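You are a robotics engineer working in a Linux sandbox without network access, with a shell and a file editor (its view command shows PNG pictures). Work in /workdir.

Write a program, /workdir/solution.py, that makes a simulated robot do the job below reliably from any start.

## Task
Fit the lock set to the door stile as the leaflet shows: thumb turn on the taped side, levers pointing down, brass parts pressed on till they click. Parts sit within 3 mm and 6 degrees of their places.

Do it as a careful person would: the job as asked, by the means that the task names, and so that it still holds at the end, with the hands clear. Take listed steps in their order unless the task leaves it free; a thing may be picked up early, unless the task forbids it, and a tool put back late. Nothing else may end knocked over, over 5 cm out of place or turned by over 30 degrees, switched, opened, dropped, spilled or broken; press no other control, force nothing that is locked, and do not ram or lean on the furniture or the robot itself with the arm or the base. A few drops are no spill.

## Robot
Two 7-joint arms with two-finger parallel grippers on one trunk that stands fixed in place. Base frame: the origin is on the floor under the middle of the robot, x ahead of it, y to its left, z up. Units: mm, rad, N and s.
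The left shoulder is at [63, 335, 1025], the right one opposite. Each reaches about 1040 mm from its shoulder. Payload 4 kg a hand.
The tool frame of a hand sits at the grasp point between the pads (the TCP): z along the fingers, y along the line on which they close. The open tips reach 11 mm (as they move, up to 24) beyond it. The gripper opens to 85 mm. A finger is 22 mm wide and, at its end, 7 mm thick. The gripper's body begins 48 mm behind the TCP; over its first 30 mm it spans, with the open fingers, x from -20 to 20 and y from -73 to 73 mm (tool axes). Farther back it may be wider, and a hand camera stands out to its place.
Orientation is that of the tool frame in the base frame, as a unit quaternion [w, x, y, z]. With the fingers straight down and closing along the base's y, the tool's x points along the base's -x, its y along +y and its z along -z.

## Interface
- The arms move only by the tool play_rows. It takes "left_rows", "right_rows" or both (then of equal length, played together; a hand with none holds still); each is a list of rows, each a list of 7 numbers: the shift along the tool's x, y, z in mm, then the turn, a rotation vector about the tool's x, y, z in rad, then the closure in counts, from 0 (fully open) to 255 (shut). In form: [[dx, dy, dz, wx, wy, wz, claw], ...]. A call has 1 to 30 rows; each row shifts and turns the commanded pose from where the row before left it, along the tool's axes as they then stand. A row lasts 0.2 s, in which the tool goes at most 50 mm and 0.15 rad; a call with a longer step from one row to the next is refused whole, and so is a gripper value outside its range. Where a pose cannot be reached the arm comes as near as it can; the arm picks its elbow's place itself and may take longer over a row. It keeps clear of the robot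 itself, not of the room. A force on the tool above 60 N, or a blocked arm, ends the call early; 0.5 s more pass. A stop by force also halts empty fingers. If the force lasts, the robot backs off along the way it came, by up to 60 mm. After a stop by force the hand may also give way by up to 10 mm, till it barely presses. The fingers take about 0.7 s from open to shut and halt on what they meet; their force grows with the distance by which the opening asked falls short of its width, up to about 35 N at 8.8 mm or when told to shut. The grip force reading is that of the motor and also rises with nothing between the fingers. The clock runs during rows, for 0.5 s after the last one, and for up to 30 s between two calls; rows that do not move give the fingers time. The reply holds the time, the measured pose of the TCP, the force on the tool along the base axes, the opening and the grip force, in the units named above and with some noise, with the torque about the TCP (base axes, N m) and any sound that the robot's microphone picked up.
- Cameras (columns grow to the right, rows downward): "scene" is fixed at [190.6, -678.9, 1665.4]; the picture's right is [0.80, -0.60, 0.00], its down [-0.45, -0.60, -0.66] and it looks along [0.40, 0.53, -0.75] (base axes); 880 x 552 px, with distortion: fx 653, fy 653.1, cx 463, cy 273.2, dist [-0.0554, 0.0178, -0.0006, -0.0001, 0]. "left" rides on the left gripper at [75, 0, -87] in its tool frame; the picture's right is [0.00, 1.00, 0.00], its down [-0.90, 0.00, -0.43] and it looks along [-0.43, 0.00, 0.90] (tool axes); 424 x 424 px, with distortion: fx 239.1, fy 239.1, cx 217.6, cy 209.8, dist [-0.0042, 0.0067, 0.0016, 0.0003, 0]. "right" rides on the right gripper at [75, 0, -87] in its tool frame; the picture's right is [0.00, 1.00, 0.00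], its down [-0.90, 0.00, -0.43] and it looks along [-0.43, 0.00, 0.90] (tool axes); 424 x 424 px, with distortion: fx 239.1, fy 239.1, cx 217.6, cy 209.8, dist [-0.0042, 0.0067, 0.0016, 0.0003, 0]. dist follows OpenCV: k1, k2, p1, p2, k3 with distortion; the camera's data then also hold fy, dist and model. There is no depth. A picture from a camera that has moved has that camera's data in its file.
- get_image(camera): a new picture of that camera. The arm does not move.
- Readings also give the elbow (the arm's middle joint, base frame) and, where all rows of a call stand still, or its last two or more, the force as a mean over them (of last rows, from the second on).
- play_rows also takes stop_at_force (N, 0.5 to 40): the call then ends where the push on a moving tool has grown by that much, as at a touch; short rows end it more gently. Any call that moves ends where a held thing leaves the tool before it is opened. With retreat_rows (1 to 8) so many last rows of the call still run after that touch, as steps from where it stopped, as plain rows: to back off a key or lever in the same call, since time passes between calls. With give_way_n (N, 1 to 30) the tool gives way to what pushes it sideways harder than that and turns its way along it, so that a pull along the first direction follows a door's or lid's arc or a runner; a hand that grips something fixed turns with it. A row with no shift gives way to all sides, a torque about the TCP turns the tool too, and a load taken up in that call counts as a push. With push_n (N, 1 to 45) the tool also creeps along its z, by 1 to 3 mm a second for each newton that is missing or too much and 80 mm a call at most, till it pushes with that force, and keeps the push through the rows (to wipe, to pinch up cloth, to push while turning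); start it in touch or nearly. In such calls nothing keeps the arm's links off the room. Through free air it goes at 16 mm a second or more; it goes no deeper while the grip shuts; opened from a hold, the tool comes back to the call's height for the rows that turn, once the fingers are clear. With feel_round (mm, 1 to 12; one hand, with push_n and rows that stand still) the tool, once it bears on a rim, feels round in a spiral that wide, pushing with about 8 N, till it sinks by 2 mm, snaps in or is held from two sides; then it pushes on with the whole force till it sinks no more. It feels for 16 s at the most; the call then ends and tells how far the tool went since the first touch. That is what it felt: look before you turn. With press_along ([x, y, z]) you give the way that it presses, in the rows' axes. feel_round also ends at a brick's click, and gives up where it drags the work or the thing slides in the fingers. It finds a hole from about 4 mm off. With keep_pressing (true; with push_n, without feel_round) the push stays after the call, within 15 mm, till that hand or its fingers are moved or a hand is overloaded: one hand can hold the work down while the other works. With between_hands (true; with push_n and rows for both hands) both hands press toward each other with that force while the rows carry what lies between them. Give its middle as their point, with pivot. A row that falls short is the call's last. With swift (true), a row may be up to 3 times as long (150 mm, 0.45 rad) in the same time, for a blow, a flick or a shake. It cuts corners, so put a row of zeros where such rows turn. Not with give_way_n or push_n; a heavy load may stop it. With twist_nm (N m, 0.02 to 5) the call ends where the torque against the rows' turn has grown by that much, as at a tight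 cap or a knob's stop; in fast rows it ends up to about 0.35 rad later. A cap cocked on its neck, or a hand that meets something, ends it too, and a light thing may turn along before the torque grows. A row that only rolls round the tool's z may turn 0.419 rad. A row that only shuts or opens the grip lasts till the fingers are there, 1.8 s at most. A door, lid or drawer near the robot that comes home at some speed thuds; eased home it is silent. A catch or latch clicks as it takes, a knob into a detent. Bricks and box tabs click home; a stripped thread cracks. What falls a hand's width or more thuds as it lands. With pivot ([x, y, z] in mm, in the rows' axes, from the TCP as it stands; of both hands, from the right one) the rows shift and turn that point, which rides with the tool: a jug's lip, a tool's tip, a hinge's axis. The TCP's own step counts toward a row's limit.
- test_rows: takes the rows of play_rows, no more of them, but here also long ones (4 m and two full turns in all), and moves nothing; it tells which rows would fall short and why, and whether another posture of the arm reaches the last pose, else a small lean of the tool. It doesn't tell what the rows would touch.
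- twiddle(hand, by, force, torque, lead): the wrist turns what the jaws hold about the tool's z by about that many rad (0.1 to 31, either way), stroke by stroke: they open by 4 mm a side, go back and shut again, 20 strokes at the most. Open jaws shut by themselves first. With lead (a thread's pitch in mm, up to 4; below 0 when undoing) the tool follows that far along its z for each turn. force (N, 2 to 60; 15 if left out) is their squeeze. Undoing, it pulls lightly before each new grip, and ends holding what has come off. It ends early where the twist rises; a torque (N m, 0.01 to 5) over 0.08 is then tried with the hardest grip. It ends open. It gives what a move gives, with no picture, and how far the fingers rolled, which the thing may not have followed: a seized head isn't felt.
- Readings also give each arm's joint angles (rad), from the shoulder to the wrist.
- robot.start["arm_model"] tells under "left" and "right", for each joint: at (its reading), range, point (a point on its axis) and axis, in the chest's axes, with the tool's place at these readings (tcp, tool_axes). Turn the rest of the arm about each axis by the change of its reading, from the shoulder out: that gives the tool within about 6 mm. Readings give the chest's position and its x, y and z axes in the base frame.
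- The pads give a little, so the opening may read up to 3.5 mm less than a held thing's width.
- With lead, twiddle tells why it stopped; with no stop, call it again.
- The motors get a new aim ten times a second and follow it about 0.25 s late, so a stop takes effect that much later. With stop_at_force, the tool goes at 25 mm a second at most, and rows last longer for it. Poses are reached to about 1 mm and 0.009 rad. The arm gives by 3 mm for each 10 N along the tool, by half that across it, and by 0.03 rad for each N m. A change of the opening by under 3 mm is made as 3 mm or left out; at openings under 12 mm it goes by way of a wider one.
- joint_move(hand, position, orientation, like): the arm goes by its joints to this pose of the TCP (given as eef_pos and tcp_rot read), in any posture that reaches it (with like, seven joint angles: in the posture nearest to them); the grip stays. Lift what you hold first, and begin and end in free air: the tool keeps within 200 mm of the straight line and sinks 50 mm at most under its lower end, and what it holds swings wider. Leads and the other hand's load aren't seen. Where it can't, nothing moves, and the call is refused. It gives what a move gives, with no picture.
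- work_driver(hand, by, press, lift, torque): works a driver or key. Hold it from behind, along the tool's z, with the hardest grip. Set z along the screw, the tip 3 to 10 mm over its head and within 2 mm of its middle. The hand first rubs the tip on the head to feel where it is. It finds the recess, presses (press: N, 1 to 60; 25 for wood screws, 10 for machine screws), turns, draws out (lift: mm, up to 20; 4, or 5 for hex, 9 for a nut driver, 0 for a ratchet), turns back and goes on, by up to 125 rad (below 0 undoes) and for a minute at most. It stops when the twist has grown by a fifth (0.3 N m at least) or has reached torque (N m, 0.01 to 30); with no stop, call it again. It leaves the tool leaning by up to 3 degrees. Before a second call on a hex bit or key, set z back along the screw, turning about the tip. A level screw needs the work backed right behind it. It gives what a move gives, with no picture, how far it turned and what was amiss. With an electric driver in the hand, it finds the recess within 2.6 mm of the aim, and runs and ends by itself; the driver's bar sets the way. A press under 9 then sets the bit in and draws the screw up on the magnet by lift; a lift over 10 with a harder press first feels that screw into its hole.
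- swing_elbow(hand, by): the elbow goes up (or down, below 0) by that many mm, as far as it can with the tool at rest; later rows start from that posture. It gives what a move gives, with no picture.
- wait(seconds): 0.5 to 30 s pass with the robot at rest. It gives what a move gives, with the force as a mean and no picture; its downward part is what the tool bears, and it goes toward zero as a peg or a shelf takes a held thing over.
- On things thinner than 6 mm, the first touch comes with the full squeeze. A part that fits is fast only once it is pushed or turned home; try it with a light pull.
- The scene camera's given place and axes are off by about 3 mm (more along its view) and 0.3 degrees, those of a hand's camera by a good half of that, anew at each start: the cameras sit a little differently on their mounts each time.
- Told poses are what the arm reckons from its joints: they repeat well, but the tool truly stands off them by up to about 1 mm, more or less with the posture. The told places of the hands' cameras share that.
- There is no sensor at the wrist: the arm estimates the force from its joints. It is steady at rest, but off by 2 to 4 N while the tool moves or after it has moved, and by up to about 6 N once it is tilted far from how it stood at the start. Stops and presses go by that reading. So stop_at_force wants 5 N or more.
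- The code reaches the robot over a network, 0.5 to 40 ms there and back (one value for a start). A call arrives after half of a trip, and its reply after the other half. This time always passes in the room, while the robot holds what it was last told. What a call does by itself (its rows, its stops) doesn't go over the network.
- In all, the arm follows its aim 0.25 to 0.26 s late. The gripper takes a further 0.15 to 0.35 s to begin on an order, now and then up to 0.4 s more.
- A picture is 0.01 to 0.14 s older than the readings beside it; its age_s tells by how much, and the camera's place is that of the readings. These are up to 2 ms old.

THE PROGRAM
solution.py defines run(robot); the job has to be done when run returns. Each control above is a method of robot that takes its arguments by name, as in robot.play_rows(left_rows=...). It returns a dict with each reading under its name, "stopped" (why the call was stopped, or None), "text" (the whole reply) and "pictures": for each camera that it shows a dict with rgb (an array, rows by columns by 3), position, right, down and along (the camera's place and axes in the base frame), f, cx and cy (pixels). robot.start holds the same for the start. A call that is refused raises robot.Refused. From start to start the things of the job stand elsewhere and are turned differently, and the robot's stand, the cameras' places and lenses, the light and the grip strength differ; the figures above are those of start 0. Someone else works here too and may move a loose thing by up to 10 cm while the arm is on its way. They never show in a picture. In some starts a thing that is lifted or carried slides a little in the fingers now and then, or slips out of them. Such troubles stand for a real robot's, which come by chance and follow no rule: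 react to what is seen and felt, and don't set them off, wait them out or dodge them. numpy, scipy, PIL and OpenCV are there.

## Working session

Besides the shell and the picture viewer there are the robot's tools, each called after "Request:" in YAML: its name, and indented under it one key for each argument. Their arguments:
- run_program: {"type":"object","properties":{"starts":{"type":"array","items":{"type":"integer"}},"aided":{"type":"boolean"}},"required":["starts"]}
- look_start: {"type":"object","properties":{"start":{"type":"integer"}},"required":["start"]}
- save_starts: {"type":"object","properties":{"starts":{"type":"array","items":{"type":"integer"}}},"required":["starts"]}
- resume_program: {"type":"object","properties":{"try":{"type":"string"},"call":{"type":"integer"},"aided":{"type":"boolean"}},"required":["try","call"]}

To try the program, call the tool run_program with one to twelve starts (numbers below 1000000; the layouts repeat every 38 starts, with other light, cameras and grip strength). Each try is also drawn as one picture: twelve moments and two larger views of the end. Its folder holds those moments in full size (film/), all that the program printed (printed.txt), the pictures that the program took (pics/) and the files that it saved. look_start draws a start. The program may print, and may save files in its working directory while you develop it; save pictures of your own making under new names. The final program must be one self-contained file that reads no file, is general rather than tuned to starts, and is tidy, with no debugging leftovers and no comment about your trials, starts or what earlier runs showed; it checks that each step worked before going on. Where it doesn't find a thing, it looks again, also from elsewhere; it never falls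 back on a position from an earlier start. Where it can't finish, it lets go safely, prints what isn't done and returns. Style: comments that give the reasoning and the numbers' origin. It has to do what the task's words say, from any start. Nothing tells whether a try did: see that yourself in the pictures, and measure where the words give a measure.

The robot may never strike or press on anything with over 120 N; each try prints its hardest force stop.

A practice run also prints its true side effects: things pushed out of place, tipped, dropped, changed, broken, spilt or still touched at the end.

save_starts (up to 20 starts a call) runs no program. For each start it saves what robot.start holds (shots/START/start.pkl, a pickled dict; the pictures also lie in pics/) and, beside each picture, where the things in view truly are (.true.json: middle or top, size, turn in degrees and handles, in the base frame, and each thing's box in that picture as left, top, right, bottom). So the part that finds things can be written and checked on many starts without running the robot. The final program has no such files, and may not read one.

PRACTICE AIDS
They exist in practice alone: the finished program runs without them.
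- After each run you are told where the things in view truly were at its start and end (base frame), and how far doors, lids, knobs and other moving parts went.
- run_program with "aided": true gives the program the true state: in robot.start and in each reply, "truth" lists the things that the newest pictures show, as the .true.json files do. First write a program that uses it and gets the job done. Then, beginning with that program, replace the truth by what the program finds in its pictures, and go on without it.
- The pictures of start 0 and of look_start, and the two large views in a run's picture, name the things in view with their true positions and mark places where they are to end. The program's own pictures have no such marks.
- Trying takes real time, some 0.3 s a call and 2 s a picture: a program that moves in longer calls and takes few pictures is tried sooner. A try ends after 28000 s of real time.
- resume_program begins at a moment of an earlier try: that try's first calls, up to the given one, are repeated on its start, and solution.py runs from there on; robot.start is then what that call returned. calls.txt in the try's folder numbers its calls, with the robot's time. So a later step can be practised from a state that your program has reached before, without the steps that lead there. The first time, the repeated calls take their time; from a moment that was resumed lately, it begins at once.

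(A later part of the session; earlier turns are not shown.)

```bash
cd /workdir; wc -l src/*.py; ls runs | tail -5; ls w
```

```text
    81 src/a_geom.py
   274 src/c_vision.py
   133 src/d_models.py
   516 src/e_arm.py
   198 src/f_find.py
   153 src/g_parts.py
   170 src/h_bench.py
   134 src/i_plan.py
    64 src/i_watch.py
   354 src/j_job.py
  2077 total
018_start78
019_start0
019_start1
019_start3
019_start5
base.py
build.sh
cal1.py
cal2.py
dev.py
e1.py
e2.py
e3.py
e4.py
e4b.py
e5.py
e6.py
e7.py
ed.py
f1.py
f2.py
f3.py
f4.py
f5.py
f6.py
f7.py
f8.py
f9.py
h1.py
l.png
log.py
lv.py
m.png
m1.txt
m2.png
m2.py
mock.py
mont.py
p1.py
p1a.txt
p1b.txt
p2.py
pm.py
rel.py
slack.py
src_ctx4
st1.py
st2.py
stiles.pkl
stiles.py
stilexy.pkl
t.py
truth.py
vt.py
wall.py
x0.py
```

```bash
cd /workdir; cat src/e_arm.py
```

```text
# ---------------------------------------------------------------------------
# Moving.  The robot doesn't keep clear of the room, so postures are chosen here.
# ---------------------------------------------------------------------------

# Link lengths and joint ranges (less a margin) from the robot's arm model.
UPPER_ARM, FOREARM, HAND_LENGTH = 420.8, 314.4, 309.5
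JOINT_RANGE = np.array([2.95, 2.1, 2.95, 2.45, 2.95, 1.97, 2.95])
OPEN = 85.0
OPEN_BALLS = hand_balls(OPEN)
TOUCH = 6.0  # N; the force reading wanders by up to 4 N while the tool moves
STIFFNESS = 2.2  # N per mm by which the aim lies beyond a blocked tool


class Trouble(Exception):
    """Something didn't go as planned; the message says what."""


class Lost(Exception):
    """A part isn't seen at its place."""


def cheapest(options):
    """The least of tuples that begin with a cost, or None if none is finite."""
    return min((option for option in options if np.isfinite(option[0])), key=lambda option: option[0], default=None)


def eyes_round(point, distance, rises):
    """Places at a distance from a point: at each rise (degrees) a ring of them, about 25 degrees apart."""
    return [(rise, point + distance * apply(roll @ turn(Y, -rise * DEG), X))
            for rise in rises for roll in rolls(max(1, 4 * round(4 * np.cos(rise * DEG) + 0.4)))]


def placed(T, balls):
    return np.column_stack([apply(T, balls[:, :3]), balls[:, 3]])


def between(balls, others):
    """The least gap from each set of balls (..., n, 4) to other balls (m, 4)."""
    gaps = (cdist(balls[..., :3].reshape(-1, 3), others[:, :3]) - others[:, 3]).min(1)
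    return (gaps.reshape(balls.shape[:-1]) - balls[..., 3]).min(-1)


class Room:
    """What stands about, as each thing's boxes and rods."""

    def __init__(self):
        self.things = {}
        self.top = np.zeros(2), np.zeros(2)  # the middle and the half sizes of the bench's top

    def put(self, key, model, T):
        solids = [solid for solid in model if not isinstance(solid, Mark)]
        frames = [inv(T @ solid.frame @ pose((solid.low + solid.high) / 2))[:3] for solid in solids]
        self.things[key] = (np.array(frames), np.array([(solid.high - solid.low) / 2 for solid in solids]),
                            np.array([isinstance(solid, Rod) for solid in solids]))

    def remove(self, key):
        self.things.pop(key, None)

    def gap(self, balls, skip=()):
        """The least gap from each set of balls (..., n, 4) to any thing but those in `skip`."""
        frames, halves, rods = map(np.concatenate, zip(*(self.things[key] for key in self.things if key not in skip)))
        local = balls[..., :3] @ frames[:, :, :3].reshape(-1, 3).T + frames[:, :, 3].ravel()
        local = np.abs(local.reshape(*balls.shape[:-1], -1, 3))
        local[..., rods, 0], local[..., rods, 1] = np.hypot(local[..., rods, 0], local[..., rods, 1]), 0
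        out = local - halves
        gaps = np.linalg.norm(np.maximum(out, 0), axis=-1) + np.minimum(out.max(-1), 0)
        return (gaps.min(-1) - balls[..., 3]).min(-1)

    def overhang(self, points):
        """How far points lie beyond the bench's edge (below 0: within it)."""
        return (np.abs(points[..., :2] - self.top[0]) - self.top[1]).max(-1)

    def tightness(self, route, widths, part):
        """What it costs to have the hand at these poses and openings; inf where it would touch anything.

        Only the fingers may be at the part, and they may come close to other things too.
        """
        least = 10.0
        for T, width in itertools.product(route, widths):
            least = min(least, self.gap(placed(T, palm_balls(width))))
            if least < 0 or self.gap(placed(T, finger_balls(width)), skip=[part]) < 0:
                return np.inf
        return 0.3 * (10 - least)


def roll_pitch_roll(R):
    """Both ways to write rotations as turns about z, y and z."""
    angles = np.column_stack([np.arctan2(R[:, 1, 2], R[:, 0, 2]), np.arccos(np.clip(R[:, 2, 2], -1, 1)),
                              np.arctan2(R[:, 2, 1], -R[:, 2, 0])])
    return angles, (angles * (1, -1, 1) + (0, np.pi, 0)) % (2 * np.pi) - np.pi


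class Arm:
    def __init__(self, rig, name):
        self.rig, self.name = rig, name
        self.side = 1 if name == "left" else -1
        self.model, self.chest = rig.reading["arm_model"][name], np.array(rig.reading["chest position"])
        self.shoulder = self.chest + (60, self.side * 330, 0)
        # The two arms are mirror images: their roll joints count the opposite way.
        self.signs = np.array([-1, 1, 1, 1, 1, 1, 1]) if name == "left" else np.array([1, 1, -1, 1, -1, 1, -1])
        self.aimed = self.at  # rows add to the commanded pose, which isn't reported
        self.haven = self.at  # the pose in free air from which the hand last went in among things
        self.trail = [self.joints]  # the postures that it has swung through
        self.idle_force = np.zeros(3)
        self.claw = 0
        self.load = np.zeros((0, 4))  # balls round what the hand holds, in the tool frame
        self.told_mount = self.mount = None
        # High on the arm's own side, where it is out of the way.
        self.parking = pose((380, self.side * 390, 1150)) @ turn(Z, 0.5 * self.side) @ aim((0, 0, 0), -Z, -X)

    @property
    def other(self):
        return self.rig.arm(-self.side)

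    @property
    def at(self):
        w, x, y, z = self.rig.reading[self.name + "_tcp_rot"]
        return pose(self.rig.reading[self.name + "_eef_pos"], Rotation.from_quat([x, y, z, w]).as_matrix())

    @property
    def joints(self):
        return np.array(self.rig.reading[self.name + "_joint angles"])

    @property
    def width(self):
        return float(np.clip(self.rig.reading[self.name + "_gripper_width"], 0, OPEN))

    @property
    def force(self):
        return np.array(self.rig.reading[self.name + "_ft_force"])

    def holds(self, width):
        """The pads give a little, so the opening may read up to 3.5 mm less than a held thing's width."""
        return width - 3.8 < self.width < width + 3.5

    # -- kinematics --

    def chain(self, joints):
        """For rows of joint angles: a point on each joint's axis, the axes, and the tool's pose."""
        turned = np.atleast_2d(joints) - self.model["at"]
        ways = unit(self.model["axis"])
        turns = Rotation.from_rotvec((turned[..., None] * ways).reshape(-1, 3)).as_matrix().reshape(-1, 7, 3, 3)
        R, t = np.tile(np.eye(3), (len(turned), 1, 1)), np.tile(self.chest, (len(turned), 1))
        points, axes = [], []
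        for joint, point in enumerate(np.array(self.model["point"])):
            points.append(R @ point + t)
            axes.append(R @ ways[joint])
            R = R @ turns[:, joint]
            t = points[-1] - R @ point
        tool = np.tile(np.eye(4), (len(turned), 1, 1))
        tool[:, :3, :3], tool[:, :3, 3] = R @ np.transpose(self.model["tool_axes"]), R @ self.model["tcp"] + t
        return np.stack(points, 1), np.stack(axes, 1), tool

    def follow(self, joints, T):
        """From each row of joint angles, the nearest that reaches T, and whether it does."""
        for _ in range(6):
            points, axes, tool = self.chain(joints)
            # Turns are weighed by 200 mm, so that they count about as much as shifts.
            twist = Rotation.from_matrix(T[:3, :3] @ tool[:, :3, :3].transpose(0, 2, 1)).as_rotvec()
            miss = np.hstack([T[:3, 3] - tool[:, :3, 3], 200 * twist])
            reached = np.linalg.norm(miss, axis=1) < 1
            if reached.all():
                break
            J = np.dstack([np.cross(axes, tool[:, None, :3, 3] - points), 200 * axes])
            pull = np.linalg.solve(J.transpose(0, 2, 1) @ J + 25 * np.eye(6), miss[..., None])
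            joints = joints + np.clip((J @ pull)[..., 0], -0.4, 0.4)
        # A straight elbow or wrist is singular, and the robot won't swing through it.
        return joints, reached & np.all(np.abs(joints) < JOINT_RANGE, axis=1) & (joints[:, 3] > 0.3) & (joints[:, 5] > 0.2)

    def postures(self, T):
        """Joint angles that reach T, for elbow places from inboard over upright to level outboard.

        They are solved for an ideal shoulder, elbow and wrist, then refined on the arm's model.
        """
        span = apply(T, (0, 0, -HAND_LENGTH)) - self.shoulder
        length = np.linalg.norm(span)
        if not 260 < length < UPPER_ARM + FOREARM - 4:
            return np.zeros((0, 7))
        way, along = span / length, (UPPER_ARM ** 2 - FOREARM ** 2 + length ** 2) / (2 * length)
        up = unit(Z - way * way[2])
        swing = np.arange(-40, 91, 20)[:, None] * DEG
        elbow = along * way + np.sqrt(UPPER_ARM ** 2 - along ** 2) * (
            np.cos(swing) * up + np.sin(swing) * self.side * np.cross(up, way))
        upper, fore = unit(elbow), unit(span - elbow)
        hinge, bend = unit(np.cross(upper, fore)), np.arccos((upper * fore).sum(1))
        shoulders = roll_pitch_roll(np.stack([np.cross(hinge, upper), hinge, upper], -1))
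        wrist = roll_pitch_roll(np.stack([np.cross(hinge, fore), hinge, fore], 1) @ (T[:3, :3] * (-1, -1, 1)))[0]
        found = np.vstack([np.column_stack([shoulder, bend, wrist]) for shoulder in shoulders]) * self.signs
        found, good = self.follow(found[np.abs(found[:, 0]) < 2.2], T)  # the shoulder faces the bench
        return found[good]

    def body(self, joints, carried):
        """Balls round the arm, and the `carried` ones (tool frame), for each row of joint angles."""
        points, _, tool = self.chain(joints)
        shoulder, elbow, wrist = points[:, 1:2], points[:, 3:4], points[:, 5:6]
        share = np.array([0.4, 0.6, 0.8, 1.0])[:, None]
        centres = [shoulder + share * (elbow - shoulder), elbow + share * (wrist - elbow),
                   tool[:, None, :3, 3] + carried[:, :3] @ tool[:, :3, :3].transpose(0, 2, 1)]
        radii = np.r_[55, 55, 62, 72, 50, 50, 52, 62, carried[:, 3]]
        return np.dstack([np.concatenate(centres, 1), np.tile(radii, (len(tool), 1))])

    # -- orders --

    def play(self, rows, **options):
        """Play rows of six numbers; returns whether a touch that was asked for ended them."""
        for first in range(0, len(rows), 30):
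            part = [[float(v) for v in row] + [self.claw] for row in rows[first:first + 30]]
            stopped = self.rig.order(self, "play_rows", **{self.name + "_rows": part}, **options)
            if stopped and not options:
                raise Trouble(f"the {self.name} arm was {stopped}")
            if stopped or "push_n" in options:
                self.aimed = self.at
                return True
            for row in part:
                self.aimed = self.aimed @ shift(*row[:3]) @ turn(row[3:6])
        return False

    def glide(self, T, step=25.0, **options):
        """Go straight to T, by at most `step` mm and a like angle per row."""
        length, angle = gap(self.aimed, T)
        n = int(np.ceil(max(length / step, angle / (0.004 * step), 1)))
        poses = [blend(self.aimed, T, i / n) for i in range(n + 1)]
        moves = [inv(a) @ b for a, b in zip(poses, poses[1:])]
        return self.play([np.r_[move[:3, 3], rotvec(move)] for move in moves], **options)

    def creep(self, T, force=TOUCH):
        """Go slowly to T; returns whether the hand touched something on the way."""
        return self.glide(T, step=4.0, stop_at_force=force)

    def rest(self, rows=2):
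        """Stand still; the force reading is then a mean."""
        self.play(np.zeros((rows, 6)))

    def settle(self, T, tolerance=0.3):
        """Get the TCP to T; joint friction leaves it up to 1 mm off, differently at each nudge."""
        self.glide(T, step=15)
        for _ in range(8):
            error = inv(self.at) @ T
            if np.linalg.norm(error[:3, 3]) < tolerance and np.linalg.norm(rotvec(error)) < 0.004:
                return
            self.play([np.r_[0.8 * np.clip(error[:3, 3], -5, 5), 0.8 * np.clip(rotvec(error), -0.05, 0.05)], np.zeros(6)])
            self.aimed = T
        if gap(self.at, T)[0] > 2:
            raise Trouble(f"the {self.name} arm falls short of {np.round(T[:3, 3])}")

    def tare(self):
        """Note what the force reading shows in free air: up to 6 N, by the posture."""
        self.rest(3)
        self.idle_force = self.force

    def press(self, way, force, **options):
        """Push along `way` (base axes); the robot goes by its raw reading."""
        raw = float(np.clip(force - self.idle_force @ way, 5, 45))
        self.play(np.zeros((4, 6)), push_n=raw, press_along=(way @ self.at[:3, :3]).tolist(), **options)

    def relax(self, way):
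        """After a press the aim lies deep in the work: draw it back till the hand barely pushes."""
        for _ in range(5):
            push = (self.idle_force - self.force) @ way
            if push < 3:
                break
            self.play([np.r_[-min(push / STIFFNESS, 12) * way @ self.at[:3, :3], 0, 0, 0], np.zeros(6), np.zeros(6)])
        self.aimed = self.at

    def open_to(self, width):
        """0 shuts the fingers with their full force."""
        claw = int(np.clip(round(255 * (1 - width / OPEN)), 0, 255))
        if claw != self.claw:
            self.claw = claw
            self.rest(1)

    def withdraw(self):
        """Go back into free air by the way the hand came."""
        if gap(self.aimed, self.haven)[0] > 3:
            self.glide(self.haven, step=12)

    def swing(self, T, joints, splits=3):
        """Go straight in joint space, in halves where the swing is wide; False if the robot refuses."""
        path = self.chain(np.linspace(self.joints, joints, 9))[2]
        stray = path[:, :3, 3] - np.linspace(path[0, :3, 3], path[-1, :3, 3], 9)
        sink = min(path[0, 2, 3], path[-1, 2, 3]) - path[:, 2, 3].min()
        if not splits or (np.linalg.norm(stray, axis=1).max() < 150 and sink < 30):
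            x, y, z, w = Rotation.from_matrix(T[:3, :3]).as_quat().tolist()
            try:
                stopped = self.rig.order(self, "joint_move", hand=self.name, position=T[:3, 3].tolist(),
                                         orientation=[w, x, y, z], like=joints.tolist())
            except self.rig.robot.Refused:
                if splits < 2:
                    return False
            else:
                if stopped:
                    raise Trouble(f"the {self.name} arm was {stopped}")
                self.aimed = self.haven = T
                self.trail.append(self.joints)
                return True
        return self.swing(path[4], (self.joints + joints) / 2, splits - 1) and self.swing(T, joints, splits - 1)

    # -- planning --

    def carried(self):
        return np.vstack([hand_balls(self.width), self.load])

    def surround(self, parked=False):
        """Balls round the robot's two columns and round the other arm, as it is or as it will be parked."""
        columns = np.array([[*(arm.shoulder - z * Z), 60] for arm in self.rig.arms for z in (0, 100, 200)])
        return np.vstack([columns, self.other.parked if parked else self.other.body(self.other.joints, self.other.carried())[0]])

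    def parked(self):
        postures = self.postures(self.parking)
        return self.body(postures[np.abs(postures[:, 2]).argmin()], OPEN_BALLS)[0]

    def room(self, joints, carried, surround):
        """The least gap to the room and to the robot itself, per row of joint angles."""
        balls = self.body(joints, carried)
        return np.minimum(self.rig.room.gap(balls), between(balls[:, 1:], surround) - 10)

    def awkwardness(self, joints, route, surround):
        """What it costs to go along the poses in straight moves from each posture (inf: it can't).

        A joint near its end, a nearly straight wrist or elbow and things near the arm all count.
        """
        cost = np.zeros(len(joints))
        for T in route if len(joints) else ():
            joints, good = self.follow(joints, T)
            room = self.room(joints, WRIST_BALLS, surround)
            strain = np.column_stack([np.abs(joints) - (JOINT_RANGE - 0.35), 0.45 - joints[:, 5], 0.55 - joints[:, 3]])
            here = 20 * (np.maximum(strain, 0) ** 2).sum(1) + np.maximum(70 - room, 0) / 25
            cost = np.maximum(cost, np.where(good & (room > 15), here, np.inf))
        return cost

    def across(self, T):
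        """What it costs to reach over to the other arm's side."""
        return max(-self.side * T[1, 3] - 100, 0) / 300

    def effort(self, route):
        """The cost of a route in the best posture, with the other arm parked."""
        surround = self.surround(parked=True)
        cost = self.awkwardness(self.postures(route[0]), route, surround).min(initial=np.inf) + self.across(route[0])
        cost += max(80 - between(placed(route[0], OPEN_BALLS), surround), 0) / 10
        return cost + 3 * max(cost - 2.5, 0) ** 2  # near the limit a small correction may be out of reach

    def is_clear(self, path, surround):
        """Whether rows of joint angles keep 30 mm off everything, or what their ends do if that is less."""
        carried = self.carried()
        tcp, ends = self.chain(path)[2][:, :3, 3], self.room(path[[0, -1]], carried, surround)
        need = np.min([ends[i] - 3 + 0.1 * np.linalg.norm(tcp - tcp[i], axis=1) for i in (0, -1)], axis=0)
        need = np.minimum(need, 30)
        if tcp[:, 0].min() < 150:  # nothing is known of what stands beside and behind the robot
            return False
        return all(np.all(self.room(path[::every], carried, surround) >= need[::every]) for every in (6, 1))

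    def stops(self, ends, surround):
        """Postures in free air to go by: those it came by, above or behind the `ends`, and strewn between."""
        chance = self.rig.chance

        def raised(joints, angle):  # a raised shoulder lifts the hand
            return joints - np.sign(joints[:, 1:2]) * angle * np.eye(7)[1]

        stops = self.trail[-6:] + [raised(ends, angle) for angle in (0.15, 0.3, 0.5)]
        for end, far in itertools.product(ends[:2, None], (60, 110, 160, 220)):
            T = self.chain(end)[2][0]
            for moved in (shift(z=far) @ T, T @ shift(z=-far), shift(*chance.normal(size=2) * 70, far) @ T):
                joints, good = self.follow(end, moved)
                stops.append(joints[good])
        strewn = ends[0] + chance.uniform(0, 1, (200, 1)) * (chance.choice(ends[1:], 200) - ends[0])
        strewn += chance.normal(size=(200, 7)) * chance.uniform(0.1, 0.7, (200, 1))
        stops = np.vstack([*stops, raised(strewn, chance.uniform(0, 0.4, (200, 1)))])
        stops = stops[np.all(np.abs(stops) < JOINT_RANGE, axis=1) & (stops[:, 3] > 0.3) & (stops[:, 5] > 0.2)]
        return stops[self.room(stops, self.carried(), surround) > 35][:100]

    def hazard(self, path):
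        """What it adds to the length of a path that a slipping part would fall far, or off the bench."""
        tcp = self.chain(path)[2][:, :3, 3]
        share = np.maximum(tcp[:, 2] - 950, 0) / 150 + 4.0 * (self.rig.room.overhang(tcp) > -40)
        return np.linalg.norm(path[-1] - path[0]) * share.mean() if len(self.load) else 0.0

    def courses(self, goals, costs, surround):
        """Clear courses to the goal postures, the shortest first; legs are checked only as they come up."""
        nodes = np.vstack([self.joints, goals])
        nodes = np.vstack([nodes, self.stops(nodes, surround)])
        lengths, checked = cdist(nodes, nodes) + 0.3, set()
        for tries in range(1000):
            far, before = dijkstra(lengths, indices=0, return_predecessors=True)
            course = [1 + np.argmin(far[1:1 + len(goals)] + 3 * costs)]
            if np.isinf(far[course[0]]):
                return
            while course[0]:
                course.insert(0, before[course[0]])
            legs = list(zip(course, course[1:]))
            if checked.issuperset(legs):
                yield nodes[course[1:]]
                lengths[legs[-1]] = np.inf
            for a, b in set(legs) - checked:
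                path = np.linspace(nodes[a], nodes[b], 3 + int(np.abs(nodes[b] - nodes[a]).max() / 0.05))
                checked |= {(a, b), (b, a)}
                lengths[a, b] += self.hazard(path) * (tries < 500) if self.is_clear(path, surround) else np.inf
                lengths[b, a] = lengths[a, b]

    def travel(self, T, then=(), ask=True):
        """Go to T through free air, in a posture that suits the straight moves to the poses `then`.

        If the way is barred, an idle other arm is asked to leave.
        """
        self.withdraw()
        route, surround = [T, *then], self.surround()
        goals = self.postures(T)
        costs = self.awkwardness(goals, route, surround)
        if not np.isfinite(costs).any():
            raise Trouble(f"the {self.name} arm can't reach {np.round(T[:3, 3])}")
        length, angle = gap(self.at, T)
        if length < 120 and angle < 0.4:
            path = [self.joints]
            for share in np.linspace(0.2, 1, 5):
                path.append(self.follow(path[-1][None], blend(self.at, T, share))[0][0])
            if self.awkwardness(path[-1][None], route, surround)[0] < costs.min() + 0.4 and self.is_clear(np.array(path), surround):
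                self.haven = T
                self.glide(T)
                return
        best = np.argsort(costs + 0.15 * np.abs(goals - self.joints).sum(1))[:min(4, np.isfinite(costs).sum())]
        for attempt in range(4):
            # After a refusal another course is tried, from wherever the arm has got to.
            for *stops, goal in itertools.islice(self.courses(goals[best], costs[best], surround), attempt, attempt + 1):
                if all(self.swing(self.chain(stop)[2][0], stop) for stop in stops) and self.swing(T, goal):
                    return
        if not ask or self.other.claw == 255 or self.other.is_parked:
            raise Trouble(f"the {self.name} arm finds no clear way to {np.round(T[:3, 3])}")
        self.other.travel(self.other.parking, ask=False)
        self.travel(T, then)

    def make_way(self, route):
        """Send the other arm away if it hinders this one on a route."""
        surround = self.surround()
        if (min(between(placed(T, self.carried()), surround) for T in route) < 30
                or self.awkwardness(self.postures(route[0]), route, surround).min(initial=np.inf) > 1.5):
            self.other.park()

    @property
    def is_parked(self):
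        return gap(self.aimed, self.parking)[0] < 3

    def park(self):
        if not self.is_parked:
            self.travel(self.parking)

    # -- the hand's camera --

    def calibrate(self, picture):
        """Find where the camera really sits from a picture of the open fingers."""
        self.told_mount = inv(self.at) @ View(picture).frame
        views = [View(picture, MOUNT)]
        T = scan(OPEN_HAND, np.eye(4), views, spread(4, 4, 7, step=0.5))
        self.mount = inv(fit(OPEN_HAND, T, views, (1.5, 1.5, 2, 0.15, 0.15, 0.15), reach=2.5)[0]) @ MOUNT

    def view(self, picture):
        tool = View(picture).frame @ inv(self.told_mount)
        return View(picture, tool @ self.mount, [(hand_shape(self.width), tool)])

    def look(self):
        """Pictures are a little older than their poses, so the hand comes to rest first."""
        self.rest()
        return self.view(self.rig.picture(self.name))

    def face(self, point, eyes, avoid=np.zeros((0, 4))):
        """Aim the camera at a point from the best of some eyes (cost, place) that the arm comfortably gets to."""
        self.withdraw()
        self.open_to(OPEN)
        surround, options = np.vstack([self.surround(), avoid]), []
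        for cost, eye in sorted(eyes, key=lambda item: item[0]):
            if cheapest(options) and cheapest(options)[0] < cost + 0.7:
                break
            for roll in rolls(8):
                # Tipped by 9 degrees, since the fingers fill the bottom of the picture.
                T = aim(eye, point - eye, Y) @ roll @ turn(X, -9 * DEG) @ inv(self.mount)
                room = min(self.rig.room.gap(placed(T, OPEN_BALLS)), between(placed(T, OPEN_BALLS), surround))
                if room > 35:
                    goals = self.postures(T)
                    costs = self.awkwardness(goals, [T], surround) + 0.1 * np.abs(goals - self.joints).sum(1)
                    options.append((cost + costs.min(initial=np.inf) + self.across(T) + max(70 - room, 0) / 40, T))
        if not cheapest(options):
            raise Trouble(f"the {self.name} arm can't look at {np.round(point)}")
        self.travel(cheapest(options)[1])


class Rig:
    """The robot with its newest readings."""

    def __init__(self, robot):
        self.robot, self.reading = robot, robot.start
        self.arms = Arm(self, "left"), Arm(self, "right")
        self.room = Room()
        self.heard, self.sounds = [], []
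        self.chance = np.random.default_rng(0)

    def arm(self, side):
        return self.arms[0 if side > 0 else 1]

    def order(self, arm, control, **arguments):
        """Returns why the move was stopped, or None."""
        self.reading = getattr(self.robot, control)(**arguments)
        heard = re.findall(r"[a-z]+", str(self.reading.get("heard") or ""))
        self.heard += heard
        self.sounds += heard
        stopped = self.reading["stopped"]
        if stopped:
            arm.aimed = arm.at
            if control == "joint_move":
                arm.haven = arm.at
            if "left the tool" in stopped:
                raise Trouble("it slipped out of the fingers")
        return stopped

    def picture(self, camera):
        return self.robot.get_image(camera=camera)["pictures"][camera]
```

```bash
cd /workdir; cat src/j_job.py src/i_watch.py
```

```text
# ---------------------------------------------------------------------------
# The job.
# ---------------------------------------------------------------------------

LEFT, RIGHT = 1, -1  # the faces of the stile; the tape is on the right one


class Step:
    """A part's place in the stile's frame, its number in the leaflet and the spindle that it goes over."""

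    def __init__(self, number, title, place, over=None):
        self.number, self.title, self.place, self.over = number, title, place, over
        self.side = int(np.sign(round(place[1, 3])))
        self.kind = title.removeprefix("left ").removeprefix("right ")


# The lock's forend lies under the 3 mm faceplate, a lever on its 10 mm rose.
STEPS = [Step(2, "lock", shift(z=-3)),
         Step(3, "long spindle", seat(RIGHT, LEVER_X) @ shift(z=-HALF_THICK)),
         Step(3, "short spindle", seat(RIGHT, TURN_X) @ shift(z=-HALF_THICK)),
         Step(4, "faceplate", np.eye(4)),
         Step(5, "indicator", seat(LEFT, TURN_X), "short spindle"),
         Step(6, "thumb turn", seat(RIGHT, TURN_X), "short spindle"),
         Step(7, "right rose", seat(RIGHT, LEVER_X), "long spindle"),
         Step(7, "left rose", seat(LEFT, LEVER_X), "long spindle"),
         Step(8, "right lever", seat(RIGHT, LEVER_X) @ shift(z=10), "long spindle"),
         Step(8, "left lever", seat(LEFT, LEVER_X) @ shift(z=10), "long spindle")]


class Job:
    def __init__(self, robot):
        self.rig = Rig(robot)
        self.bench = Bench(self.rig)
        self.parts = {}  # by step

    # -- holding --

    def grasp(self, part, arm, grip, at):
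        """Shut the fingers on a part that is `at` a pose."""
        arm.open_to(0)
        arm.rest()
        if not arm.holds(grip.width) and (grip.reach is grip.T or arm.width < grip.width):
            raise Trouble(f"the fingers shut to {arm.width:.0f} mm, not to {grip.width:.0f}")
        # The pads centre the part and square it up; only its place along them is as it was seen.
        off = inv(arm.at) @ at @ grip.T
        part.arm, part.grip = arm, grip
        self.note_hold(part, shift(off[0, 3], 0, off[2, 3]) @ turn(Y, rotvec(off)[1]) @ inv(grip.T))

    def note_hold(self, part, held):
        part.held, part.arm.load = held, placed(held, part.kind.balls)

    def check_hold(self, part):
        if not part.arm.holds(part.grip.width):
            raise Trouble("it slipped out of the fingers")

    def let_go(self, arm, width):
        arm.open_to(width + LEEWAY)
        arm.load = np.zeros((0, 4))
        arm.withdraw()

    # -- from the bench to a hand --

    def pick(self, part, planner):
        """Take a part up, unless a closer look shows that it no longer lies as planned for."""
        plan = planner.pick(part.at)
        if plan is None:
            raise Trouble("no hand can get at it")
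        _, arm, grip, T = plan
        part.failures.append((arm, grip))
        arm.other.park()
        arm.withdraw()
        arm.open_to(OPEN)
        arm.travel(T @ shift(z=-HOVER), approach(T, NEAR, 0))
        for distance in (NEAR, 0):
            self.bench.refresh(arm.look(), part, anew=distance > 0)
            if part.at is None:
                return
            planned = T
            T = min((part.at @ like @ grip.reach for like in part.kind.turns), key=lambda pose_: gap(pose_, planned)[1])
            length, angle = gap(T, planned)
            if length > 25 or angle > 0.4 or np.isinf(planner.way_down(arm, T, grip)):
                return
            arm.open_to(grip.width + LEEWAY)
            arm.glide(T @ shift(z=-NEAR))
        if arm.creep(T, 8) and arm.creep(T, 8) and gap(arm.at, T)[0] > 2.5:
            raise Trouble("the fingers met something")
        arm.settle(T, 0.8)
        self.grasp(part, arm, grip, T @ inv(grip.T))
        part.failures.pop()
        self.bench.forget(part)
        # Straight up first: the lock stands 32 mm deep in its holder.
        arm.glide(shift(z=45) @ T, step=10)
        arm.withdraw()
        self.check_hold(part)

    def hand_over(self, part, meeting):
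        _, tool, like, grip = meeting
        giver, taker, width = part.arm, part.arm.other, part.grip.width
        taker.park()
        giver.travel(tool, approach(tool, 70))
        T = giver.at @ part.held @ like @ grip.T
        taker.open_to(OPEN)
        taker.travel(T @ shift(z=-80), [T])
        self.check_hold(part)
        # The taker goes by what its own camera sees, as the two arms disagree by up to 2 mm.
        at = held_pose(part, taker.look(), giver.at, (2, 2, 2, 1.5, 1.5, 1.5), []) @ like
        taker.open_to(grip.width + LEEWAY)
        taker.glide(at @ grip.T @ shift(z=-50))
        if taker.creep(at @ grip.T, 8) and taker.creep(at @ grip.T, 8):
            raise Trouble("the taking hand met something")
        taker.settle(at @ grip.T, 0.8)
        self.grasp(part, taker, grip, at)
        giver.haven, taker.haven = tool @ shift(z=-70), taker.aimed
        self.let_go(giver, width)
        giver.park()

    def set_down(self, part, planner):
        arm, grip = part.arm, part.grip
        lie, spot, T = planner.relay(arm, grip)
        arm.other.park()
        arm.travel(T @ shift(z=-HOVER), approach(T, NEAR, 0))
        T = T @ inv(grip.T) @ inv(part.held)
        arm.glide(shift(z=25) @ T)
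        if arm.creep(shift(z=-1) @ T):
            arm.creep(shift(z=-1) @ T)
        part.arm, part.misses = None, 0
        self.bench.lay(part, lie, spot)
        self.let_go(arm, grip.width)

    # -- from the hand to its place --

    def touch(self, part, frame, beyond):
        """Creep with the finger tips up to the button of a part at `frame` (stile's frame), and `beyond`.

        Returns the arm and the way that it goes.
        """
        arm, T = touch_pose(self.bench, part, frame)
        route = [self.bench.stile @ pose(80 * frame[:3, 2]) @ T, self.bench.stile @ T]
        arm.withdraw()
        arm.open_to(OPEN)
        if not len(arm.other.load):
            arm.make_way(route)
        arm.travel(route[0], route[1:])
        T, way = stile_in(self.bench, [arm.look()]) @ T, -(self.bench.stile @ frame)[:3, 2]
        arm.open_to(part.kind.button[1])
        arm.settle(pose(-(part.kind.short + 12) * way) @ T, 0.8)
        arm.tare()
        if not (arm.creep(pose(beyond * way) @ T, 10) and arm.creep(pose(beyond * way) @ T, 10)) and beyond <= 0:
            arm.settle(pose(beyond * way) @ T, 0.5)
        return arm, way

    def back_up(self, spindle, arm):
        """Hold finger tips at a spindle's end, since a light touch slides it through the lock."""
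        self.touch(spindle, spindle.place if works_on(arm, spindle.place) else spindle.place @ UPSIDE_DOWN, beyond=-0.3)

    def press_home(self, arm, way, forces):
        """Push harder and harder till it clicks; the parts do so at 15 to 30 N."""
        for force in forces:
            if "snap" not in self.rig.heard:
                arm.press(way, force)
        arm.relax(way)

    def line_up(self, part, goal):
        """Hold a part just before its place; returns that place as the holding arm sees it."""
        arm, kind, stile = part.arm, part.kind, self.bench.stile

        def tool(height):
            return stile @ goal @ shift(z=height) @ inv(part.held)

        def look():
            view = arm.look()
            view.screens.append((kind.model, arm.at @ part.held))
            self.check_hold(part)
            return view

        route = [tool(height) for height in (kind.entry + STAND_OFF, kind.entry, kind.short)]
        arm.other.park()
        arm.travel(shift(y=arm.side * kind.peek) @ route[0], route[1:])
        views = [look()]
        arm.haven = route[0]
        arm.glide(route[0])
        watch(self.bench, arm.other, part, route[1] @ part.held, lambda way: abs(way @ route[1][:3, 1]), route[1:])
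        for height in (kind.entry + STAND_OFF, kind.entry):
            arm.glide(tool(height))
            views.append(look())
            stile, across = stile_in(self.bench, views), arm.other.look()
            # The stile is in both hands' pictures, and ties the one to the other.
            seen = stile_in(self.bench, [across], [hand_screen(arm), (kind.model, arm.at @ part.held)])
            hand = seen @ inv(stile) @ arm.at
            self.note_hold(part, inv(hand) @ held_pose(part, across, hand, (1.5, 0.25, 1.5, 0.4, 2, 0.4), [(STILE, seen)]))
        return stile @ goal

    def insert(self, part, step, goal):
        arm, kind = part.arm, part.kind
        place = self.line_up(part, goal)
        way = -place[:3, 2]

        def height():
            return (inv(place) @ arm.at @ part.held)[2, 3]

        def advanced(to):
            return pose((height() - to) * way) @ arm.aimed

        part.misses += 1
        # After a slide the fingers may stand further forward; what they can't push in is pressed later.
        short = next((h for h in kind.short + np.arange(5) if self.rig.room.gap(placed(
            self.bench.stile @ goal @ shift(z=h) @ inv(part.held), hand_balls(part.grip.width)), skip=[part]) > -1), None)
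        if short is None:
            raise Trouble("it has slid too far in the fingers")
        if step.over and not any(other.over == step.over and other.side != step.side and other.kind != "rose"
                                 and self.parts[other].done for other in STEPS):
            self.back_up(self.bench.all(step.over)[0], arm.other)
        arm.settle(place @ shift(z=kind.entry) @ inv(part.held))
        arm.tare()
        self.rig.heard.clear()
        reached, feels = np.inf, 0
        for _ in range(10):
            arm.creep(advanced(short or -3))
            if height() < short + 4:
                break
            # A stop with no headway since the last one is a rim, and not the wandering force reading.
            if height() > reached - 1:
                feels += 1
                if feels > 3 or np.linalg.norm((inv(place) @ arm.at @ part.held)[:2, 3]) > 4:
                    break
                arm.press(way, 8, feel_round=3)
            reached = height()
        if height() > short + 4:
            raise Trouble("it doesn't go in")
        if short:
            arm.glide(advanced(short))
        else:
            self.press_home(arm, way, (18, 26, 34) if kind.clicks else (8,))
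        part.pressed, part.misses = "snap" in self.rig.heard, 0
        self.bench.fix(part, goal)
        self.let_go(arm, part.grip.width)

    def secure(self, part):
        """See whether a part is at its place; if not quite, push it the rest of the way with the finger tips."""
        out = stands_out(self.bench, part)
        # Only a spindle can go in too far; it is then pushed back from its other end.
        overshot = out < -1.5 and "spindle" in part.kind.name
        if out < (2 if part.pressed else 1.5) and not overshot and (part.pressed or not part.kind.clicks):
            part.done = True
            return
        self.rig.heard.clear()
        arm, way = self.touch(part, part.place @ UPSIDE_DOWN if overshot else part.place, beyond=3 if part.kind.clicks else 0)
        if part.kind.clicks:
            self.press_home(arm, way, (20, 28, 36, 44))
            part.pressed = True
        arm.withdraw()

    # -- steps --

    def share_out(self):
        """Of two like parts, a rose is best taken on its own side, a lever on the other."""
        for step in STEPS:
            side = -step.side if step.kind == "lever" else step.side
            spare = [part for part in self.bench.all(step.kind) if part not in self.parts.values()]
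            self.parts[step] = max(spare, key=lambda part: 0 if part.at is None else side * (part.at - self.bench.stile)[1, 3])

    def next_step(self):
        """In the leaflet's order; within one of its numbers, first the part that lies nearest the stile,
        before the other one is in the way."""
        def order(step):
            at = self.parts[step].at
            return step.number, 0 if at is None else np.linalg.norm((at - self.bench.stile)[:2, 3])
        return min((step for step in STEPS if not self.parts[step].done), key=order, default=None)

    def advance(self, part, step, planner):
        """Do the next thing that the part needs."""
        if part.place is not None:
            self.secure(part)
        elif part.arm is None and part.at is None:
            self.bench.find(part)
        elif part.arm is None:
            self.pick(part, planner)
        elif part.misses > 1:
            self.set_down(part, planner)
        elif (part.arm, part.grip) in planner.finals:
            self.insert(part, step, planner.way_in(part.arm, part.grip)[1])
        elif planner.meeting(part.arm, part.grip):
            self.hand_over(part, planner.meeting(part.arm, part.grip))
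        else:
            self.set_down(part, planner)

    def recover(self, part, step):
        """After trouble: note whether the part is still held, and get the hands into free air."""
        if part.arm is not None:
            arm = part.arm
            arm.rest()
            if not arm.holds(part.grip.width):
                at = inv(self.bench.stile) @ arm.at @ part.held
                part.arm, part.last, part.fallen, part.misses = None, arm.at[:3, 3], True, 0
                if gap(at, step.place)[0] < part.kind.entry:
                    self.bench.fix(part, min((step.place @ like for like in part.kind.turns), key=lambda T: gap(T, at)[1]))
        for arm in self.rig.arms:
            if arm is part.arm:
                arm.withdraw()
            else:
                self.let_go(arm, arm.width if arm.claw == 255 else arm.width - LEEWAY)

    def mind_pops(self):
        """A pop is a brass part coming loose: all that can have done so are to be seen to again."""
        if "pop" in self.rig.sounds:
            levers = [step.side for step in STEPS if step.kind == "lever" and self.parts[step].place is not None]
            for step in STEPS:
                if step.over and not (step.kind == "rose" and step.side in levers):
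                    self.parts[step].pressed = self.parts[step].done = False
        self.rig.sounds.clear()

    def do(self, step):
        part = self.parts[step]
        planner, troubles = Planner(self.bench, part, step.place), []
        for _ in range(40):
            try:
                self.advance(part, step, planner)
            except Lost:
                self.bench.unfix(part)
            except Trouble as trouble:
                troubles.append(str(trouble))
                print(f"{step.title}: {trouble}")
                self.recover(part, step)
            if part.done:
                return
            if len(troubles) > 9 or troubles[-2:] == ["it wasn't found"] * 2:
                break
        if part.arm is not None:
            self.set_down(part, planner)
        raise Trouble(f"the {step.title} couldn't be fitted")

    def finish(self):
        """Take the hands out of the way."""
        for arm in self.rig.arms:
            try:
                arm.park()
            except Trouble as trouble:
                print(trouble)


def run(robot):
    job = Job(robot)
    try:
        job.bench.survey()
        job.share_out()
        for _ in range(2 * len(STEPS)):
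            if job.next_step():
                job.do(job.next_step())
                job.mind_pops()
    except Trouble as trouble:
        print(f"Stopped: {trouble}")
    job.finish()
    undone = [step.title for step in STEPS if step not in job.parts or not job.parts[step].done]
    print("Not done: " + ", ".join(undone) if undone else "The lock set is fitted.")


# ---------------------------------------------------------------------------
# Watching the work.  A hand's camera lies in the very plane in which a part slides
# between the pads, so held and fitted parts are measured by the other hand's camera.
# ---------------------------------------------------------------------------

# Slides between the pads that are looked for (tool axes): up to 8 mm and 16 degrees.
SLIDES = spread(8, 0, 8, 1.0, [turn(Y, a * DEG) for a in range(-16, 17)])
STILE_MARKS = spaced(edge_points(STILE_WOOD[1:3]), 30)


def hand_screen(arm, tool=None):
    return hand_shape(arm.width) + HAND_BODY, arm.at if tool is None else tool


def stile_in(bench, views, screens=()):
    """The stile as an arm sees it from where it is: that cancels the arm's own error of about 1 mm."""
    return fit(STILE, bench.stile, views, (2, 2, 2, 0.1, 0.1, 0.5), reach=5, screens=bench.fitted() + list(screens))[0]


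def watch(bench, arm, part, at, merit, tools):
    """Aim an arm's camera at a part that is `at` a pose by the stile.

    `merit` rates a line of sight from 0 to 1; the other hand is at the first of `tools` and will
    go on to the others.
    """
    points = apply(at, part.kind.balls[:, :3])
    middle, hand = points.mean(0), hand_screen(arm.other, tools[0])
    nearest = 200 + np.ptp(points, axis=0).max() / 2
    eyes = [eye for more in (0, 90) for _, eye in eyes_round(middle, nearest + more, range(15, 91, 15))]
    shown = np.array([1 - np.any([hidden(*screen, eye, points, grow=1) for screen in bench.screens(part) + [hand]], 0).mean()
                      for eye in eyes])
    costs = [4 * (1 - merit(unit(eye - middle))) + 3 * (1 - share) + 2 * hidden(*hand, eye, apply(bench.stile, STILE_MARKS)).mean()
             + (np.linalg.norm(eye - middle) - nearest) / 120 + np.linalg.norm(eye - (arm.at @ arm.mount)[:3, 3]) / 1000
             for eye, share in zip(eyes, shown / max(shown.max(), 0.01))]
    arm.face(middle, zip(costs, eyes), np.vstack([placed(T, arm.other.carried()) for T in tools]))


def held_pose(part, view, tool, slack, screens):
    """Where a view across the pads shows a held part, the hand being at `tool`.

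    The part is taken to have slid only where that fits the picture clearly better.
    """
    pads = shift(z=tip_reach(part.grip.width) - 8)
    model, screens = posed(part.kind.model, inv(pads) @ part.held), [hand_screen(part.arm, tool), *screens]
    (T, share), (slid, slid_share) = (fit(model, scan(model, tool @ pads, [view], changes, screens), [view], slack, 3.0, screens)
                                      for changes in (spread(2, min(slack[1], 2), 2, 0.5), SLIDES))
    return (slid if slid_share > share + 0.06 else T) @ inv(pads) @ part.held


def stands_out(bench, part):
    """How far out of its place a fitted part stands, seen from the side; raises Lost if it isn't there."""
    axis = (bench.stile @ part.place)[:3, 2]
    arm = min(bench.rig.arms, key=lambda arm: abs(arm.at[:3, 2] @ axis))
    watch(bench, arm, part, bench.stile @ part.place, lambda way: 1 - (way @ axis) ** 2, [arm.other.at])
    view, hand = arm.look(), hand_screen(arm.other)
    stile = stile_in(bench, [view], [hand])
    place, screens = stile @ part.place, [(STILE, stile), hand, *bench.fitted(but=part)]
    T = scan(part.kind.model, place, [view], spread(0, 0, part.kind.short + 8, 0.5), screens)
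    T, share = fit(part.kind.model, T, [view], (0.7, 0.7, 2, 0.5, 0.5, 1), reach=3, screens=screens)
    if share < 0.25:
        raise Lost()
    return (inv(place) @ T)[2, 3]
```

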